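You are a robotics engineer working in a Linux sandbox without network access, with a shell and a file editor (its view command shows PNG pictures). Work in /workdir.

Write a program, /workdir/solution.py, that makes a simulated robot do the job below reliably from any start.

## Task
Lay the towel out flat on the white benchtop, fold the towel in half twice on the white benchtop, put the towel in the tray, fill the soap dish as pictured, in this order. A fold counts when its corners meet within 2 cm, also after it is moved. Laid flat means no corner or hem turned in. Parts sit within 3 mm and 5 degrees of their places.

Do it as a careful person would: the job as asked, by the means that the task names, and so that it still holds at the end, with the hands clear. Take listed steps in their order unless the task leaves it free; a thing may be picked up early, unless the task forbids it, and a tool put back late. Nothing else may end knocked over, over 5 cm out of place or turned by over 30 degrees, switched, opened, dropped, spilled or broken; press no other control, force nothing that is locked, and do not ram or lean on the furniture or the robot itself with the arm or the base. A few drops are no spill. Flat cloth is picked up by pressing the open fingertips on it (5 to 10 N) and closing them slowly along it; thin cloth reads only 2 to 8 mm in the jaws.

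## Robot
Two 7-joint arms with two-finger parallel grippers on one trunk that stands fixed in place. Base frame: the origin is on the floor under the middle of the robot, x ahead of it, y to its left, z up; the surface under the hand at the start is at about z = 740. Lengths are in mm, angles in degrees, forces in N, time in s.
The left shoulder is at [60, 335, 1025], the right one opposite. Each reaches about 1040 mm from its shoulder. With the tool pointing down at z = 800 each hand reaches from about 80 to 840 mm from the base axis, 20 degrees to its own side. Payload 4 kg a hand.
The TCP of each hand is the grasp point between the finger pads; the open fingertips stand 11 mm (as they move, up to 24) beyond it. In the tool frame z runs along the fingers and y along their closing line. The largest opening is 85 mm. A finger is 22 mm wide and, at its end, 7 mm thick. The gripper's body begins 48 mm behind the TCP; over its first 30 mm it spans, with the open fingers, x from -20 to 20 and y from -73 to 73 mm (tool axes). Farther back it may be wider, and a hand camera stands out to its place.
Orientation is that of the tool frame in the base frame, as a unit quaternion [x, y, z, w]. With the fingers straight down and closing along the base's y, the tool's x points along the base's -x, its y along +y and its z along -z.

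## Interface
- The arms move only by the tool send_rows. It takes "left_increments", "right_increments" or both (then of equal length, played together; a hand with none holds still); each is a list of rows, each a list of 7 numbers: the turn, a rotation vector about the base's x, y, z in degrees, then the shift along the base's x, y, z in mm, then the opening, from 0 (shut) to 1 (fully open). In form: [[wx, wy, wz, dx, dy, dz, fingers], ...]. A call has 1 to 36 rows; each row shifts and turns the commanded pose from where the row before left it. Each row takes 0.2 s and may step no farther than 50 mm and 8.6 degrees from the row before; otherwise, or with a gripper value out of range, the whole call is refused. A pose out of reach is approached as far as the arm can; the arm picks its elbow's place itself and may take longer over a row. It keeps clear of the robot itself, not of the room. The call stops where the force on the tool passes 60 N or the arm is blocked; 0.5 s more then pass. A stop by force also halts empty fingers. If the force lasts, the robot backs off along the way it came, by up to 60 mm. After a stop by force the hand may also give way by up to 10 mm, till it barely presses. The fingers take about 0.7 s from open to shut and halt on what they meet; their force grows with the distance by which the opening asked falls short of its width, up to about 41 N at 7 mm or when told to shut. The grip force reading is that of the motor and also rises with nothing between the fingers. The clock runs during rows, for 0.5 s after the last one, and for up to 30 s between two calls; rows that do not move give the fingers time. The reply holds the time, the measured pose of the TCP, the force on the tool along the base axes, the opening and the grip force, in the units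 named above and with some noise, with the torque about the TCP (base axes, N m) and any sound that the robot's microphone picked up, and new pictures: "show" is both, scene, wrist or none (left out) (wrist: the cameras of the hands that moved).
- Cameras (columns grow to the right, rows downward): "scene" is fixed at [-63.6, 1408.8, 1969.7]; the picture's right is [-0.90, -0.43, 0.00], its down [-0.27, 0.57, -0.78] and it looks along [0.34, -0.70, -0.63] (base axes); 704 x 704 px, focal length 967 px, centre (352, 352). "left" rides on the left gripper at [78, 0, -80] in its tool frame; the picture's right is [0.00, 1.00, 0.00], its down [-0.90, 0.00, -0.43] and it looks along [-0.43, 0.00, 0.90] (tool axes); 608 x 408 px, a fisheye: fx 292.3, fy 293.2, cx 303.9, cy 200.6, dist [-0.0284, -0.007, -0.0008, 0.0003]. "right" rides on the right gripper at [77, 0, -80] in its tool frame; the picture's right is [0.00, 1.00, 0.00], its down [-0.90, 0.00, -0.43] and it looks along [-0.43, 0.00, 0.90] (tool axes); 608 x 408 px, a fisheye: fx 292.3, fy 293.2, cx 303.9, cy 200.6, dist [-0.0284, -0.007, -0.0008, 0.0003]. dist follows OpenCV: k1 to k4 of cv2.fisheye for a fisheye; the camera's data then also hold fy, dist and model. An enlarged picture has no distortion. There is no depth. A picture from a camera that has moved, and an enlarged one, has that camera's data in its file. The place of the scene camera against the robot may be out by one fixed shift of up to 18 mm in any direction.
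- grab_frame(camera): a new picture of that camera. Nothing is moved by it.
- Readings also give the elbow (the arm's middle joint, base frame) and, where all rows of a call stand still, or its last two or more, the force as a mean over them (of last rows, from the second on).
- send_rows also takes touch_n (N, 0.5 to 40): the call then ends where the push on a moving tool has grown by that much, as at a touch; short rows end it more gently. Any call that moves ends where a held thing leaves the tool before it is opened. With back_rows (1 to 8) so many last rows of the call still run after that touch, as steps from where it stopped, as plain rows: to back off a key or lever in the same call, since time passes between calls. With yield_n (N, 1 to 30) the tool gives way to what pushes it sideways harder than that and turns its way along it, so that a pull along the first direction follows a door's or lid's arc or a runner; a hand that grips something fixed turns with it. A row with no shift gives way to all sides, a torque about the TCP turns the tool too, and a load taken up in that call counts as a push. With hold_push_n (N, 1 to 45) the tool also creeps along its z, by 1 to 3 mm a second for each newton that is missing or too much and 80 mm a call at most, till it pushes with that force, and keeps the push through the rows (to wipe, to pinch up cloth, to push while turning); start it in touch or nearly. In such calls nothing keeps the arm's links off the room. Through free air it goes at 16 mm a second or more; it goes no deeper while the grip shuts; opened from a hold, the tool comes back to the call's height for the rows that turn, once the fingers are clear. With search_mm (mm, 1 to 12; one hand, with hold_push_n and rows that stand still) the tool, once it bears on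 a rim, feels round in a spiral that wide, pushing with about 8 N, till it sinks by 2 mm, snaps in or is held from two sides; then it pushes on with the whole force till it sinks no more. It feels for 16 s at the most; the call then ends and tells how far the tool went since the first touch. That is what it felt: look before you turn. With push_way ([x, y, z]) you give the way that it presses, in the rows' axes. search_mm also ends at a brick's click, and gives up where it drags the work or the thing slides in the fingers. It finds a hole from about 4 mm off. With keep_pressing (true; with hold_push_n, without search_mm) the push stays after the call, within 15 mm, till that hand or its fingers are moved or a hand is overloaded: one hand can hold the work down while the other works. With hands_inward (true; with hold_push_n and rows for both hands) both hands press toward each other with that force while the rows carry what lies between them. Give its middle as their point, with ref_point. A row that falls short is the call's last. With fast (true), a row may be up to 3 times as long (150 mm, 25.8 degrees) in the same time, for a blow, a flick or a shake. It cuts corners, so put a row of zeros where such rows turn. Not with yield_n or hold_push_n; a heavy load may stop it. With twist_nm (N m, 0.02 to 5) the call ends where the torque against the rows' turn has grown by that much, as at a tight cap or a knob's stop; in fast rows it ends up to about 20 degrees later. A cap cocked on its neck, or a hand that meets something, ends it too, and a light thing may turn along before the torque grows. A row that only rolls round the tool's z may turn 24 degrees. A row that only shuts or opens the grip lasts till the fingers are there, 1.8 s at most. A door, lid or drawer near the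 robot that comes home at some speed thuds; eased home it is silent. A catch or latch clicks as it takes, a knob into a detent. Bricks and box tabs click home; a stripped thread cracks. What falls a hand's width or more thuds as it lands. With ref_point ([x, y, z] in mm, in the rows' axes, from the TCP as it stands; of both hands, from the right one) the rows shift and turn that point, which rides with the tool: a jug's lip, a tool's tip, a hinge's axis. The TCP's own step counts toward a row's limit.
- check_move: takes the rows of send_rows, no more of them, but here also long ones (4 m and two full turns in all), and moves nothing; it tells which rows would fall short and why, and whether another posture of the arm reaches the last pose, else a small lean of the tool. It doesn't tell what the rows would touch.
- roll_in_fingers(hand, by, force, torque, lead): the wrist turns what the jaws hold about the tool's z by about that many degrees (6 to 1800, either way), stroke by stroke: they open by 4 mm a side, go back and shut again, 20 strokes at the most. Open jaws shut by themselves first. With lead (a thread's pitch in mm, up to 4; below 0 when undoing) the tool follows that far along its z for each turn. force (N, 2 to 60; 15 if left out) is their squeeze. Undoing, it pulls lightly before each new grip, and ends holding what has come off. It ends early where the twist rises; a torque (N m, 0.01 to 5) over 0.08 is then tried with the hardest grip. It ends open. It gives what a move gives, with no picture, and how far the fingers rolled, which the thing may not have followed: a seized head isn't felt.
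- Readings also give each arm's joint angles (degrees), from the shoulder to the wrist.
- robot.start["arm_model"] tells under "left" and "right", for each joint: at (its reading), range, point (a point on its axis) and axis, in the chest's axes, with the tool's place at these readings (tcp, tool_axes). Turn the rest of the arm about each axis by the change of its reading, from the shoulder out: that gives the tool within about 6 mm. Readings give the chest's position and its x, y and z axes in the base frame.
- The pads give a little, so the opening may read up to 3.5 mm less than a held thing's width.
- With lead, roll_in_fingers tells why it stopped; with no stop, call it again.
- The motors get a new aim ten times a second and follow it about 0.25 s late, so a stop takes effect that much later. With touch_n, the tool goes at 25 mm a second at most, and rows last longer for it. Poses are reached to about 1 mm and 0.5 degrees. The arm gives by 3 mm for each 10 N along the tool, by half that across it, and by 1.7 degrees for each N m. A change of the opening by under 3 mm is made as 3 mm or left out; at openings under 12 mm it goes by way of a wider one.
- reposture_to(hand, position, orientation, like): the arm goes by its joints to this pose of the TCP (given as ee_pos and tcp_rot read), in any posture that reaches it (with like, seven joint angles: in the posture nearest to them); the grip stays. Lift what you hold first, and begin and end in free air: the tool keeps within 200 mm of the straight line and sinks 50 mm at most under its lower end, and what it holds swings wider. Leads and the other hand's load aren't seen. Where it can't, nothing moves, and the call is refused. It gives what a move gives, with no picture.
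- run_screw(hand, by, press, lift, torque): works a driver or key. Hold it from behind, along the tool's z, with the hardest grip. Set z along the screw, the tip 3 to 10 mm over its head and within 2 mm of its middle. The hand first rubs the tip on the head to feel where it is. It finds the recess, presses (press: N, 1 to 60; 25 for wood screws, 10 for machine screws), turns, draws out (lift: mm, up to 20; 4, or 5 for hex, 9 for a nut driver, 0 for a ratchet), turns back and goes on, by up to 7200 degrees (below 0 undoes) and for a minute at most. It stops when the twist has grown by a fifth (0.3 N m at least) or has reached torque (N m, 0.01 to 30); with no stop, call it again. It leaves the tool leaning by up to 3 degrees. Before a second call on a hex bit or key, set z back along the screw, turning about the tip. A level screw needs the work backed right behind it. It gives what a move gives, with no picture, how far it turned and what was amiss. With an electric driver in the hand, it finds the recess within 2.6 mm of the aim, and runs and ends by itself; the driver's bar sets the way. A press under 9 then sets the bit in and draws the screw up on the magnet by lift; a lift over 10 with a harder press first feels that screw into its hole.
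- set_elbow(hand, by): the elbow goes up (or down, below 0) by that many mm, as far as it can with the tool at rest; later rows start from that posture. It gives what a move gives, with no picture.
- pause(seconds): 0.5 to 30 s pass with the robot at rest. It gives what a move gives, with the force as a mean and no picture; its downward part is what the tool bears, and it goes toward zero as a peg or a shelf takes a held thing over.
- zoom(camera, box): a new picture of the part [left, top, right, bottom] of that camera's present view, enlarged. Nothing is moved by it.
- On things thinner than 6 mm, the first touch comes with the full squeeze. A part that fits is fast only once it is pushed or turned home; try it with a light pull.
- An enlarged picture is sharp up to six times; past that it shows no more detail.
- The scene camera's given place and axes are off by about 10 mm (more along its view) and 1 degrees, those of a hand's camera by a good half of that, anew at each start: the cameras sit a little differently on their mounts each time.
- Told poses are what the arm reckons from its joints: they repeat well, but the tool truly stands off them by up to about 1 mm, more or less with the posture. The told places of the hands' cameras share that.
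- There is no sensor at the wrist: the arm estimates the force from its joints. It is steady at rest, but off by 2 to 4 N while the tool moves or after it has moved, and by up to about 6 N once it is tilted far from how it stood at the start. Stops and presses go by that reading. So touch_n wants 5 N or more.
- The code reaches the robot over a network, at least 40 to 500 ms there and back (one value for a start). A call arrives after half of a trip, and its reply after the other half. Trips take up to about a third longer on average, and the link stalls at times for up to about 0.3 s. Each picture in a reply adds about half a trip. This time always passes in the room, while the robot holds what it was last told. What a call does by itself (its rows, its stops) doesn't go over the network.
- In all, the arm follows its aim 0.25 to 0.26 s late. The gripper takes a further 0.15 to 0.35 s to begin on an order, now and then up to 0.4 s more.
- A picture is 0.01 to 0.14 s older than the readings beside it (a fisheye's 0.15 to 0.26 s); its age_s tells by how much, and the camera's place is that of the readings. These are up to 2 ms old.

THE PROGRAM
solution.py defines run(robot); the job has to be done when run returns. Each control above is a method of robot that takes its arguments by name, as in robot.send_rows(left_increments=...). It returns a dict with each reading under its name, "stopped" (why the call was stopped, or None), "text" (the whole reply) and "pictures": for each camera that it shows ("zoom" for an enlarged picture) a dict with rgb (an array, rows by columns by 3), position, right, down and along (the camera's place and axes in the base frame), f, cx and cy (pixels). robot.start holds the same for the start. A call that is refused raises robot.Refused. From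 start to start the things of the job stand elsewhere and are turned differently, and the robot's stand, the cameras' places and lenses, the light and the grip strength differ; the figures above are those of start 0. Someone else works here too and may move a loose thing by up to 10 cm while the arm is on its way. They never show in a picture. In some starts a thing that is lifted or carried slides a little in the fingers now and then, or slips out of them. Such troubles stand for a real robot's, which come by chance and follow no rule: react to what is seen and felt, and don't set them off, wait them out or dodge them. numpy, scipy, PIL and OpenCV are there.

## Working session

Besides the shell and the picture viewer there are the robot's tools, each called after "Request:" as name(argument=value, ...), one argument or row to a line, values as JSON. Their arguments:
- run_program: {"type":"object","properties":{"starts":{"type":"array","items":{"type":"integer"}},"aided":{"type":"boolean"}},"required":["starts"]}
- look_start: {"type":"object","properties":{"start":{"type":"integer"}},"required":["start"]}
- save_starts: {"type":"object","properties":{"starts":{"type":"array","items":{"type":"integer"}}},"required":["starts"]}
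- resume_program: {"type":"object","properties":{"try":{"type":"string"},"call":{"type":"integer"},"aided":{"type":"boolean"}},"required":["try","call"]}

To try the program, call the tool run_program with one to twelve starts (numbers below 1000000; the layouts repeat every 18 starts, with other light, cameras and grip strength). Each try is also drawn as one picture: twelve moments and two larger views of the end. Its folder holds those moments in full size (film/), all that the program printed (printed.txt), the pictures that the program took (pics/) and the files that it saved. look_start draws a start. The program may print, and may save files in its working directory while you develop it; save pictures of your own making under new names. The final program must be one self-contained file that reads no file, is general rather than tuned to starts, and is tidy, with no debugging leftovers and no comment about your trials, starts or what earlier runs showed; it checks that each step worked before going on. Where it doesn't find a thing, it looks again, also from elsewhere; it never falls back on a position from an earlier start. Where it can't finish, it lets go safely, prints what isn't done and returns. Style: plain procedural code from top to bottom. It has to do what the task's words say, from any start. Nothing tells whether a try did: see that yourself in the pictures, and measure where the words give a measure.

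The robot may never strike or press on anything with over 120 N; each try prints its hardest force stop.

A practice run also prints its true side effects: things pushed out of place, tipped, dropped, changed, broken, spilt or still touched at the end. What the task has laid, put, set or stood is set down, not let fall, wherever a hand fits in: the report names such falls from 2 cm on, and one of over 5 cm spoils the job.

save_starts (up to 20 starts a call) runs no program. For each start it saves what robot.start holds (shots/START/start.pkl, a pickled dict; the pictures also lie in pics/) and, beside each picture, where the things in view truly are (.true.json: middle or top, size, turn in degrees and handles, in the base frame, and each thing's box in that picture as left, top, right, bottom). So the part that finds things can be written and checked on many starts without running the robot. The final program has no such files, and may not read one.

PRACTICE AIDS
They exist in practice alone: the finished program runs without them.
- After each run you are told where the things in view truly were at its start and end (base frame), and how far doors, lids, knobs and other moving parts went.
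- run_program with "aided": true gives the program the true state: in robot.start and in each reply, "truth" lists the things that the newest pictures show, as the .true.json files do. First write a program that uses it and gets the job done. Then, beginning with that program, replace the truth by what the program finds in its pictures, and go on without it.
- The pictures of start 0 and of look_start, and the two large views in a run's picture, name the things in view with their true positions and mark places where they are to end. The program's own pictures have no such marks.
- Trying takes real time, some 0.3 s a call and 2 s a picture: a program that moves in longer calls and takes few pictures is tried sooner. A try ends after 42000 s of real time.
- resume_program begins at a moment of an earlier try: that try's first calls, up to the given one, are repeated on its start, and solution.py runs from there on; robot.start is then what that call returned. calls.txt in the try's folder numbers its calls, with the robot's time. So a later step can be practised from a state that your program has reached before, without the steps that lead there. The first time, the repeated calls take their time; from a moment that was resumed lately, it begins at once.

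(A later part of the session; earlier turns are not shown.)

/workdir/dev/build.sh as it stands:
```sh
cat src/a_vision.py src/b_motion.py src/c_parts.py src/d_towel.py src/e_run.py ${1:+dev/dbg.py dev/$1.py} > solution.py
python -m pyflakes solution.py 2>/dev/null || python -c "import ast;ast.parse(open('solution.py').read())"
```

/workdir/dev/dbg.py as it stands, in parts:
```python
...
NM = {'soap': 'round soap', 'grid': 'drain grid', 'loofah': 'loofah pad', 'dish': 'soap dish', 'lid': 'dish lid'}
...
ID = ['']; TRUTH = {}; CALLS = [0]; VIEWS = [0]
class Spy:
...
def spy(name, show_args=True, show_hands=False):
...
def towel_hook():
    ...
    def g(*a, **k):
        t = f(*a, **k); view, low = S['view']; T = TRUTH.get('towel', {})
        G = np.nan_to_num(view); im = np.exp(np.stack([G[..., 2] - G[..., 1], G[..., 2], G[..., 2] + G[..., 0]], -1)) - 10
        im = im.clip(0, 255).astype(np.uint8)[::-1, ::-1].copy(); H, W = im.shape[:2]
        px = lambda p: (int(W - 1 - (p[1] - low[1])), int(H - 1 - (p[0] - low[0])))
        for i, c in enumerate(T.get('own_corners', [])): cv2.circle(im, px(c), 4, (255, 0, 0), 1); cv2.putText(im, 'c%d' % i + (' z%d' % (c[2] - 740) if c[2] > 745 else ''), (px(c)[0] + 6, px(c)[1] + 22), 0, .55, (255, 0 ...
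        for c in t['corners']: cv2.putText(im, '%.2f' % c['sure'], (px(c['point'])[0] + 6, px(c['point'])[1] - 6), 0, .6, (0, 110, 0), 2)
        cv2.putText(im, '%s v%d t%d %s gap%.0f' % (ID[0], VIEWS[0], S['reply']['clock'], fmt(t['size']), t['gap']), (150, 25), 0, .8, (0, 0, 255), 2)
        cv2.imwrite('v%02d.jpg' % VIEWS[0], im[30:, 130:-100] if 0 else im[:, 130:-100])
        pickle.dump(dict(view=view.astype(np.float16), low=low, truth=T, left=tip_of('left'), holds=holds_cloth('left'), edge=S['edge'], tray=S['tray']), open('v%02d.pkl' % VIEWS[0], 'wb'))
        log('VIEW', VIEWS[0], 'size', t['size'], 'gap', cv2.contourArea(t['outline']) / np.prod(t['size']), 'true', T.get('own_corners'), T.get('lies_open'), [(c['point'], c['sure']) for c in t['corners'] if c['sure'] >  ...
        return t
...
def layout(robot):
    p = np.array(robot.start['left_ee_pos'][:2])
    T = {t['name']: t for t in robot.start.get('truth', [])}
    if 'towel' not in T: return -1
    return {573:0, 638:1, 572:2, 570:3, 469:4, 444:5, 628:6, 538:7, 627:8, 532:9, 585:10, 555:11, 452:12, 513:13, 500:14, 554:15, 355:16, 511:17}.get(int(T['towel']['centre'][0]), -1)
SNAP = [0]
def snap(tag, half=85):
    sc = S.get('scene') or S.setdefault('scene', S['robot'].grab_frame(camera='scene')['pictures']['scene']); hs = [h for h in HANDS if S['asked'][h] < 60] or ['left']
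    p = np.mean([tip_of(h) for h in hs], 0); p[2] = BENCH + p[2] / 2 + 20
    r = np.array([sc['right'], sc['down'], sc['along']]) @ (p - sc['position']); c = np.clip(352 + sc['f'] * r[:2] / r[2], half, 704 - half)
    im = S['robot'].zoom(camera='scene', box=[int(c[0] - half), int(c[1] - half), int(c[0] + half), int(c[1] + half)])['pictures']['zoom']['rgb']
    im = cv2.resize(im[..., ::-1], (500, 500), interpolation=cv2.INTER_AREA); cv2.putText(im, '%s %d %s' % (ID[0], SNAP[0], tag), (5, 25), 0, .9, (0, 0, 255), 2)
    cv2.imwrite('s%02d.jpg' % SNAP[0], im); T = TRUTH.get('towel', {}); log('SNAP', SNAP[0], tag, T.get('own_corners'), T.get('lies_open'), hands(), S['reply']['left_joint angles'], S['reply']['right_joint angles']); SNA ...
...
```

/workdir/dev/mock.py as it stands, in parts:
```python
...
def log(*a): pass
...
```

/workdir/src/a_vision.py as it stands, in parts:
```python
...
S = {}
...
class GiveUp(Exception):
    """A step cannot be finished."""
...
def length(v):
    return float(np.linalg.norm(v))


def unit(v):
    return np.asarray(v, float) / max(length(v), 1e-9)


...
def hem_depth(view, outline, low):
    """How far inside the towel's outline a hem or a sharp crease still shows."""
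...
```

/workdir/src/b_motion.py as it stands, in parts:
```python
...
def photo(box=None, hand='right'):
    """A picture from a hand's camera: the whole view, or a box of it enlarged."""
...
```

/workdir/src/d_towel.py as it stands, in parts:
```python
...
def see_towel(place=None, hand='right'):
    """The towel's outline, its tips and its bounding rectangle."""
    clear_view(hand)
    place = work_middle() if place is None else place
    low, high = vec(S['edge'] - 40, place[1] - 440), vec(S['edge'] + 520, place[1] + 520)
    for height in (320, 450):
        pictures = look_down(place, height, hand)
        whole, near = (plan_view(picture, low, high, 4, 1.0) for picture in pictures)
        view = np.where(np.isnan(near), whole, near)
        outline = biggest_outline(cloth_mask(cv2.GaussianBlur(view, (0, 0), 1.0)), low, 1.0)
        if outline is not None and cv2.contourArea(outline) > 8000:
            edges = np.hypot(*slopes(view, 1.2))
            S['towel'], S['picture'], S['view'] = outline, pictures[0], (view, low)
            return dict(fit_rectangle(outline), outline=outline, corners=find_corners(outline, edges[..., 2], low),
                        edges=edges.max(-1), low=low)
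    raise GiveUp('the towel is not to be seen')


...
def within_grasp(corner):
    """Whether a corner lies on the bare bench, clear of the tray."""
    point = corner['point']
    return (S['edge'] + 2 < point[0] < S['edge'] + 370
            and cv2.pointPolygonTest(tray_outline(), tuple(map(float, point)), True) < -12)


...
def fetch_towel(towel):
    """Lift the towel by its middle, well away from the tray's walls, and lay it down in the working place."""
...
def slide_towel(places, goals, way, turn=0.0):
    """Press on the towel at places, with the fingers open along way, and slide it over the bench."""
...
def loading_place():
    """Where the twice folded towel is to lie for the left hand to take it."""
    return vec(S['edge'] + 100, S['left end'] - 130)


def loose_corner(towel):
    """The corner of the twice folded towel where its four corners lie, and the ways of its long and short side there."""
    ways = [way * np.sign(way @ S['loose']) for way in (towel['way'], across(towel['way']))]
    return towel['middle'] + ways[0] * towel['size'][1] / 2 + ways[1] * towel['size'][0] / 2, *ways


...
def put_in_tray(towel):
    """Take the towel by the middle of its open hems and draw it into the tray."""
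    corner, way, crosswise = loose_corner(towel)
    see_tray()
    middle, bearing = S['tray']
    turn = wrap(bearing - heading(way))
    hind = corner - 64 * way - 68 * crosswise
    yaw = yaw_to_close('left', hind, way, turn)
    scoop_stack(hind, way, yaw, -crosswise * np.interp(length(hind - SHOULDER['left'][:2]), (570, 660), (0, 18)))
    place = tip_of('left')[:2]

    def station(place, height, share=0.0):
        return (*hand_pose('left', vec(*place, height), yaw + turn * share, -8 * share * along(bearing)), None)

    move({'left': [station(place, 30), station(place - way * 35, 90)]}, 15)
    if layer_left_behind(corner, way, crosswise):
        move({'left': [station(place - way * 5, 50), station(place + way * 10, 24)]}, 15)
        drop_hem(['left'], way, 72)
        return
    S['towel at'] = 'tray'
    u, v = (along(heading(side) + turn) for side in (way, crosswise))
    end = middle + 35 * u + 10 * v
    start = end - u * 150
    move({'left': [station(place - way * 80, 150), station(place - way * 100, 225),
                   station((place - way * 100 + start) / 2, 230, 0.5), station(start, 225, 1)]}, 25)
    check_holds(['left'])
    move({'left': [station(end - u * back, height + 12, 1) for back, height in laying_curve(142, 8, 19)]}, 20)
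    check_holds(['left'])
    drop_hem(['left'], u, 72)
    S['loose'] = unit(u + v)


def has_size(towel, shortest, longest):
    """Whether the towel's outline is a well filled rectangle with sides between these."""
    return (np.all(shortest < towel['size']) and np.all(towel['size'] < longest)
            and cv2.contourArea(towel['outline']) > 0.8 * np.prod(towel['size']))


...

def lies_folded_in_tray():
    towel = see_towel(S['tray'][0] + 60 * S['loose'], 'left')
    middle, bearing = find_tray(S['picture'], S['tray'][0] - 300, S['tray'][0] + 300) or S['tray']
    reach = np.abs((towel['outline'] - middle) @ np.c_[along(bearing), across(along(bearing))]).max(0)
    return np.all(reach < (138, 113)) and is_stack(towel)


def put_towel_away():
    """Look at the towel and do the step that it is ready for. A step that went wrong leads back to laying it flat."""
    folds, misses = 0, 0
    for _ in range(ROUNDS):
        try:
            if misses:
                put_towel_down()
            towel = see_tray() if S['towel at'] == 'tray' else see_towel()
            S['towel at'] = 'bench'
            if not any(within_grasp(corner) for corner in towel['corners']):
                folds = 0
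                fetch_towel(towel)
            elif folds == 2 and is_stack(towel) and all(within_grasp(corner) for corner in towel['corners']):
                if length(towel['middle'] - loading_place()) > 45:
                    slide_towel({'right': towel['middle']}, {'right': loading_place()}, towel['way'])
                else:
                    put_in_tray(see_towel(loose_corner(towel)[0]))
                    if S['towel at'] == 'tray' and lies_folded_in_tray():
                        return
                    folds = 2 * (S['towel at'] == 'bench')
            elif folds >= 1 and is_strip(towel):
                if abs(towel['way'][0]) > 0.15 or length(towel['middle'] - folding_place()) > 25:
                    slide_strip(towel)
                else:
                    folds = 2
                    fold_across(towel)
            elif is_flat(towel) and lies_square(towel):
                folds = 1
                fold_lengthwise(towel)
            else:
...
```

```bash
cd /workdir && python - <<'EOF'
import re
p='src/d_towel.py'; s=open(p).read()
s=s.replace("""                        edges=edges.max(-1), low=low)
""","""                        edges=edges.max(-1), low=low, hem_depth=hem_depth(view, outline, low))
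""")
old=s[s.index("def has_size("):s.index("def lies_folded_in_tray")]
new='''def is_neat(towel, shortest, longest, stagger):
    """Whether the towel is a well filled rectangle with sides between these, with no hem further inside than stagger."""
    return (np.all(shortest < towel['size']) and np.all(towel['size'] < longest) and towel['hem_depth'] < stagger
            and cv2.contourArea(towel['outline']) > 0.8 * np.prod(towel['size']))


def is_strip(towel):
    return is_neat(towel, (144, 385), (174, 420), 31)


def is_stack(towel):
    return is_neat(towel, (140, 170), (182, 226), 23.5)


'''
s=s.replace(old,new)
old=s[s.index("            S['towel at'] = 'bench'\n            if not any"):s.index("            elif folds >= 1 and is_strip")]
new='''            S['towel at'] = 'bench'
            if folds == 2 and is_stack(towel):
                towel = see_towel(loose_corner(towel)[0])
            if not any(within_grasp(corner) for corner in towel['corners']):
                folds = 0
                fetch_towel(towel)
            elif folds == 2 and is_stack(towel) and all(within_grasp(corner) for corner in towel['corners']):
                if length(towel['middle'] - loading_place()) > 45:
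                    slide_towel({'right': towel['middle']}, {'right': loading_place()}, towel['way'])
                elif put_in_tray(towel):
                    if lies_folded_in_tray():
                        return
                    folds = 0
'''
s=s.replace(old,new)
s=s.replace('''        drop_hem(['left'], way, 72)
        return
''','''        drop_hem(['left'], way, 72)
        return False
''').replace('''    S['loose'] = unit(u + v)
''','''    S['loose'] = unit(u + v)
    return True
''').replace('"""Take the towel by the middle of its open hems and draw it into the tray."""','"""Take the towel by the middle of its open hems and draw it into the tray. Tells whether it was taken there."""')
open(p,'w').write(s)
EOF
cat > dev/x1.py <<'EOF'
for n in ['fold_lengthwise', 'fold_across', 'put_in_tray', 'slide_towel', 'fetch_towel']: spy(n, 2)
for n in ['sits_in_dish', 'lies_folded_in_tray', 'layer_left_behind']: spy(n)
for n in ['scoop_stack', 'turn_over']: spy(n, False, True)
_dh, _lb, _un, _away = drop_hem, layer_left_behind, untangle, put_towel_away
def drop_hem(*a):
    snap('landed%d' % a[2], 70); _dh(*a)
def layer_left_behind(*a):
    cv2.imwrite('lift%d.jpg' % SNAP[0], photo(None, 'left')['rgb'][..., ::-1]); snap('up', 70); return _lb(*a)
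def untangle(*a):
    if S['reply']['clock'] > 760: raise GiveUp('time')
    _un(*a)
def put_towel_away():
    try: _away()
    except GiveUp as e: log('GAVE UP', repr(e)); print('towel:', e)
ROUNDS = 20
real_run, real_room = run, make_room
def make_room():
    log('ready', S['edge'], S['right end'], S['left end'], S['parts'], S['tray'], S['white'], S['mount']); real_room(); log('room', S['parts'])
def run(robot):
    ID[0] = 's%d' % layout(robot)
    try: real_run(Spy(robot))
    except Exception: log(traceback.format_exc()); raise
    log('END', {n: t.get('centre', t.get('middle', t.get('top'))) for n, t in TRUTH.items() if n in NM.values()})
EOF
sed -i "s/'gap', cv2.contourArea(t\['outline'\]) \/ np.prod(t\['size'\]), 'true', T.get('own_corners'), T.get('lies_open'),/'gap', cv2.contourArea(t['outline']) \/ np.prod(t['size']), 'true', T.get('own_corners'), T.get('lies_open'), 'hem', t['hem_depth'],/" dev/dbg.py
grep -n "hem_depth" dev/dbg.py | head -2 | cut -c1-80; sh dev/build.sh x1; cat dev/mock.py | head -60; rm -rf dev/src_043; cp -r src dev/src_043
```

```text
56:        log('VIEW', VIEWS[0], 'size', t['size'], 'gap', cv2.contourArea(t['ou
import pickle, json, sys, glob
src=''.join(open(f).read() for f in sorted(glob.glob('src/*.py')))
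exec(src)
def log(*a): pass
def hands(): return ''
class Mock:
    class Refused(Exception): pass
    def __init__(s,k):
        s.start=pickle.load(open(f'shots/{k}/start.pkl','rb')); s.t=0; s.worst=0; s.near=999; s.lean=0; s.minx=999
        s.P={h:hand_pose(h,(400,300*SIDE[h],300),180) for h in HANDS}; s.w={h:85. for h in HANDS}
    def reply(s,stopped=None):
        r=dict(stopped=stopped,clock=s.t)
        for h in HANDS: r[h+'_ee_pos']=list(s.P[h][0]); r[h+'_tcp_rot']=list(s.P[h][1].as_quat()); r[h+'_width']=max(s.w[h],4); r[h+'_joint angles']=[0]*7
        return r
    def send_rows(s,**k):
        n=len(k.get('left_increments') or k.get('right_increments')); assert 1<=n<=36
        for i in range(n):
            s.t+=.2
            for h in HANDS:
                if h+'_increments' not in k: continue
                r=np.array(k[h+'_increments'][i]); assert length(r[:3])<=8.6 and length(r[3:6])<=50 and 0<=r[6]<=1,r
                p,R=s.P[h]; p=p+r[3:6]; R=Rotation.from_rotvec(r[:3],degrees=True)*R; s.P[h]=(p,R); s.w[h]=85*r[6]
                wr=p-R.apply([0,0,310]); s.worst=max(s.worst,length(wr-SHOULDER[h])); s.lean=max(s.lean,np.degrees(np.arccos(-R.as_matrix()[2,2].clip(-1,1)))); s.minx=min(s.minx,wr[0])
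                if 'touch_n' in k and r[5]<0 and (p+R.apply([0,0,finger_reach(s.w[h])]))[2]<BENCH+4: return s.reply('touch')
            seg=[[s.P[h][0]-s.P[h][1].apply([0,0,d]) for d in (0,100,200,310)] for h in HANDS]
            s.near=min(s.near,min(length(a-b) for a in seg[0] for b in seg[1]))
        s.t+=.5
        return s.reply()
def corner(p,a,b): return dict(point=np.array(p,float),legs=(along(a),along(b)),inward=unit(along(a)+along(b)),sure=1.)
def setup(k):
    T={t['name']:t for t in json.load(open(f'shots/{k}/pics/000_scene.true.json'))['things']}
    for f in ('left','right'): T.update({t['name']:t for t in json.load(open(f'shots/{k}/pics/000_{f}.true.json'))['things']})
    S.clear(); S['edge']=T['white benchtop']['top'][0]-375; m=Mock(k)
    S['towel at']='bench'; S.update(robot=m,reply=m.reply(),asked={h:85. for h in HANDS},parts={},fitted=[],held=None,drawn=-1); S['dish home']=vec(*T['soap dish']['centre'][:2])
    S['tray']=(vec(*T['wash tray']['top'][:2]),wrap(T['wash tray']['yaw']+90,180)); S['left end']=float(tray_outline()[:,1].min()); S['right end']=T['white benchtop']['top'][1]-525
    return m,T
def rep(m,tag):
    o='%s r%.0f n%.0f l%.0f x%.0f'%(tag,m.worst,m.near,m.lean,m.minx); m.worst=0; m.near=999; m.lean=0; m.minx=999; return o
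if __name__=='__main__':
  for k in range(18):
    m,T=setup(k); M=work_middle(); o=[]
    travel({h:parked(h) for h in HANDS})
    look=lambda: (grip(HANDS,40),clear_view('right'),travel({'right':(vec(M[0]-50,M[1],320),180,vec(-13,0),85,False)}))
    def rect(c,a,b,w):
        u=along(w); P=[c+u*i*b/2+across(u)*j*a/2 for i,j in ((1,1),(1,-1),(-1,-1),(-1,1))]
        return dict(middle=c,way=u,size=vec(a,b),corners=[corner(p,0,90) for p in P],outline=np.float32(P))
    see_tray=lambda:0; look(); rep(m,''); fold_lengthwise(rect(M+(15,-8),295,390,93)); o.append(rep(m,'f1')); look(); rep(m,''); slide_strip(rect(M+(90,-8),160,405,93)); o.append(rep(m,'sl')); P=folding_place(); l=folding_leans(P); mg=folding_room(P,l)
    o.append('dx%d dy%d %s m%d'%(P[0]-S['edge']-92,S['left end']-220-P[1],list(l.values()),mg))
    look(); rep(m,''); fold_across(rect(P,155,400,91)); o.append(rep(m,'f2')); c=P-(0,98)
    look(); rep(m,''); slide_towel({'right':c},{'right':loading_place()},vec(0,1)); c=loading_place(); o.append(rep(m,'sl')); layer_left_behind=lambda *a:0
    look(); look_down=lambda p,h,hand: travel({hand:(vec(p[0]-50,p[1],h),180,vec(-13,0),85,False)}); look_down(c+(79,-102),320,'right'); rep(m,''); put_in_tray(rect(c,158,205,92))
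    o.append(rep(m,S['towel at'])); look_down(S['tray'][0]+60*S['loose'],320,'left'); o.append(rep(m,'lk')+' u%.1f'%S['loose'][0])
    print(k,' | '.join(o),int(m.t))
```

```bash
cd /workdir && python dev/mock.py | cut -c1-220
```

```text
0 f1 r631 n354 l13 x330 | sl r603 n280 l13 x330 | dx0 dy10 [6, -28] m13 | f2 r711 n122 l28 x253 | sl r593 n530 l13 x423 | tray r661 n511 l20 x330 | lk r664 n999 l20 x584 u0.4 121
1 f1 r719 n354 l13 x330 | sl r682 n280 l13 x330 | dx0 dy0 [6, -28] m19 | f2 r702 n123 l28 x303 | sl r569 n645 l13 x473 | tray r681 n406 l23 x330 | lk r639 n877 l13 x572 u0.8 123
2 f1 r623 n354 l13 x330 | sl r588 n280 l13 x330 | dx78 dy0 [6, -28] m13 | f2 r692 n123 l28 x281 | sl r510 n600 l13 x373 | tray r641 n418 l20 x330 | lk r539 n906 l13 x437 u0.4 120
3 f1 r675 n354 l13 x330 | sl r640 n280 l13 x330 | dx39 dy0 [6, -28] m21 | f2 r696 n123 l28 x292 | sl r535 n629 l13 x423 | tray r675 n407 l20 x330 | lk r666 n883 l20 x590 u0.6 121
4 f1 r548 n354 l13 x323 | sl r524 n280 l13 x323 | dx78 dy0 [6, -20] m29 | f2 r704 n120 l20 x273 | sl r517 n526 l13 x323 | tray r557 n475 l20 x330 | lk r559 n928 l20 x491 u0.8 118
5 f1 r535 n344 l13 x273 | sl r524 n280 l13 x273 | dx65 dy0 [18, -8] m13 | f2 r665 n120 l20 x273 | sl r460 n581 l13 x273 | tray r577 n414 l20 x260 | lk r458 n862 l13 x343 u0.9 120
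6 f1 r644 n354 l13 x330 | sl r603 n280 l13 x330 | dx13 dy0 [6, -28] m14 | f2 r714 n123 l28 x266 | sl r571 n562 l13 x423 | tray r635 n480 l20 x330 | lk r606 n938 l16 x554 u1.0 119
7 f1 r624 n354 l13 x330 | sl r625 n280 l13 x330 | dx0 dy60 [6, -28] m12 | f2 r711 n122 l28 x253 | sl r634 n474 l13 x423 | tray r684 n563 l20 x330 | lk r686 n999 l20 x612 u0.6 121
8 f1 r631 n354 l13 x330 | sl r603 n280 l13 x330 | dx0 dy10 [6, -28] m13 | f2 r711 n122 l28 x253 | sl r593 n529 l13 x423 | tray r613 n512 l20 x330 | lk r615 n958 l18 x553 u0.8 119
9 f1 r632 n354 l13 x330 | sl r640 n280 l13 x330 | dx0 dy70 [3, -23] m12 | f2 r711 n119 l23 x279 | sl r659 n443 l13 x423 | tray r645 n531 l20 x330 | lk r633 n999 l19 x561 u1.0 119
10 f1 r583 n354 l13 x330 | sl r563 n280 l13 x330 | dx52 dy10 [6, -28] m15 | f2 r711 n122 l28 x255 | sl r564 n512 l13 x373 | tray r572 n504 l20 x330 | lk r534 n942 l13 x459 u0.7 119
11 f1 r580 n354 l13 x330 | sl r567 n280 l13 x330 | dx52 dy20 [6, -28] m16 | f2 r710 n122 l28 x255 | sl r570 n504 l13 x373 | tray r572 n512 l20 x330 | lk r566 n998 l15 x487 u0.5 119
12 f1 r637 n354 l13 x330 | sl r605 n280 l13 x330 | dx65 dy0 [10, -24] m18 | f2 r703 n123 l24 x289 | sl r500 n627 l13 x373 | tray r663 n392 l20 x330 | lk r612 n853 l20 x540 u0.9 120
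13 f1 r637 n354 l13 x330 | sl r605 n280 l13 x330 | dx65 dy0 [10, -24] m18 | f2 r705 n123 l24 x289 | sl r499 n628 l13 x373 | tray r664 n390 l20 x330 | lk r548 n852 l13 x477 u1.0 119
14 f1 r563 n354 l13 x323 | sl r529 n280 l13 x323 | dx78 dy0 [14, -20] m15 | f2 r711 n123 l20 x273 | sl r496 n559 l13 x323 | tray r584 n442 l20 x330 | lk r556 n898 l20 x483 u0.7 120
15 f1 r603 n354 l13 x330 | sl r604 n280 l13 x330 | dx26 dy80 [6, -20] m16 | f2 r710 n119 l20 x271 | sl r634 n422 l13 x373 | tray r622 n517 l20 x330 | lk r564 n999 l13 x422 u0.5 121
16 f1 r524 n354 l13 x273 | sl r524 n280 l13 x273 | dx65 dy0 [14, -12] m14 | f2 r707 n120 l16 x255 | sl r504 n504 l13 x273 | tray r524 n490 l20 x282 | lk r460 n975 l13 x340 u0.4 118
17 f1 r634 n354 l13 x330 | sl r601 n280 l13 x330 | dx65 dy0 [10, -24] m18 | f2 r697 n123 l24 x289 | sl r501 n621 l13 x373 | tray r659 n397 l20 x330 | lk r555 n846 l13 x482 u0.8 119
```

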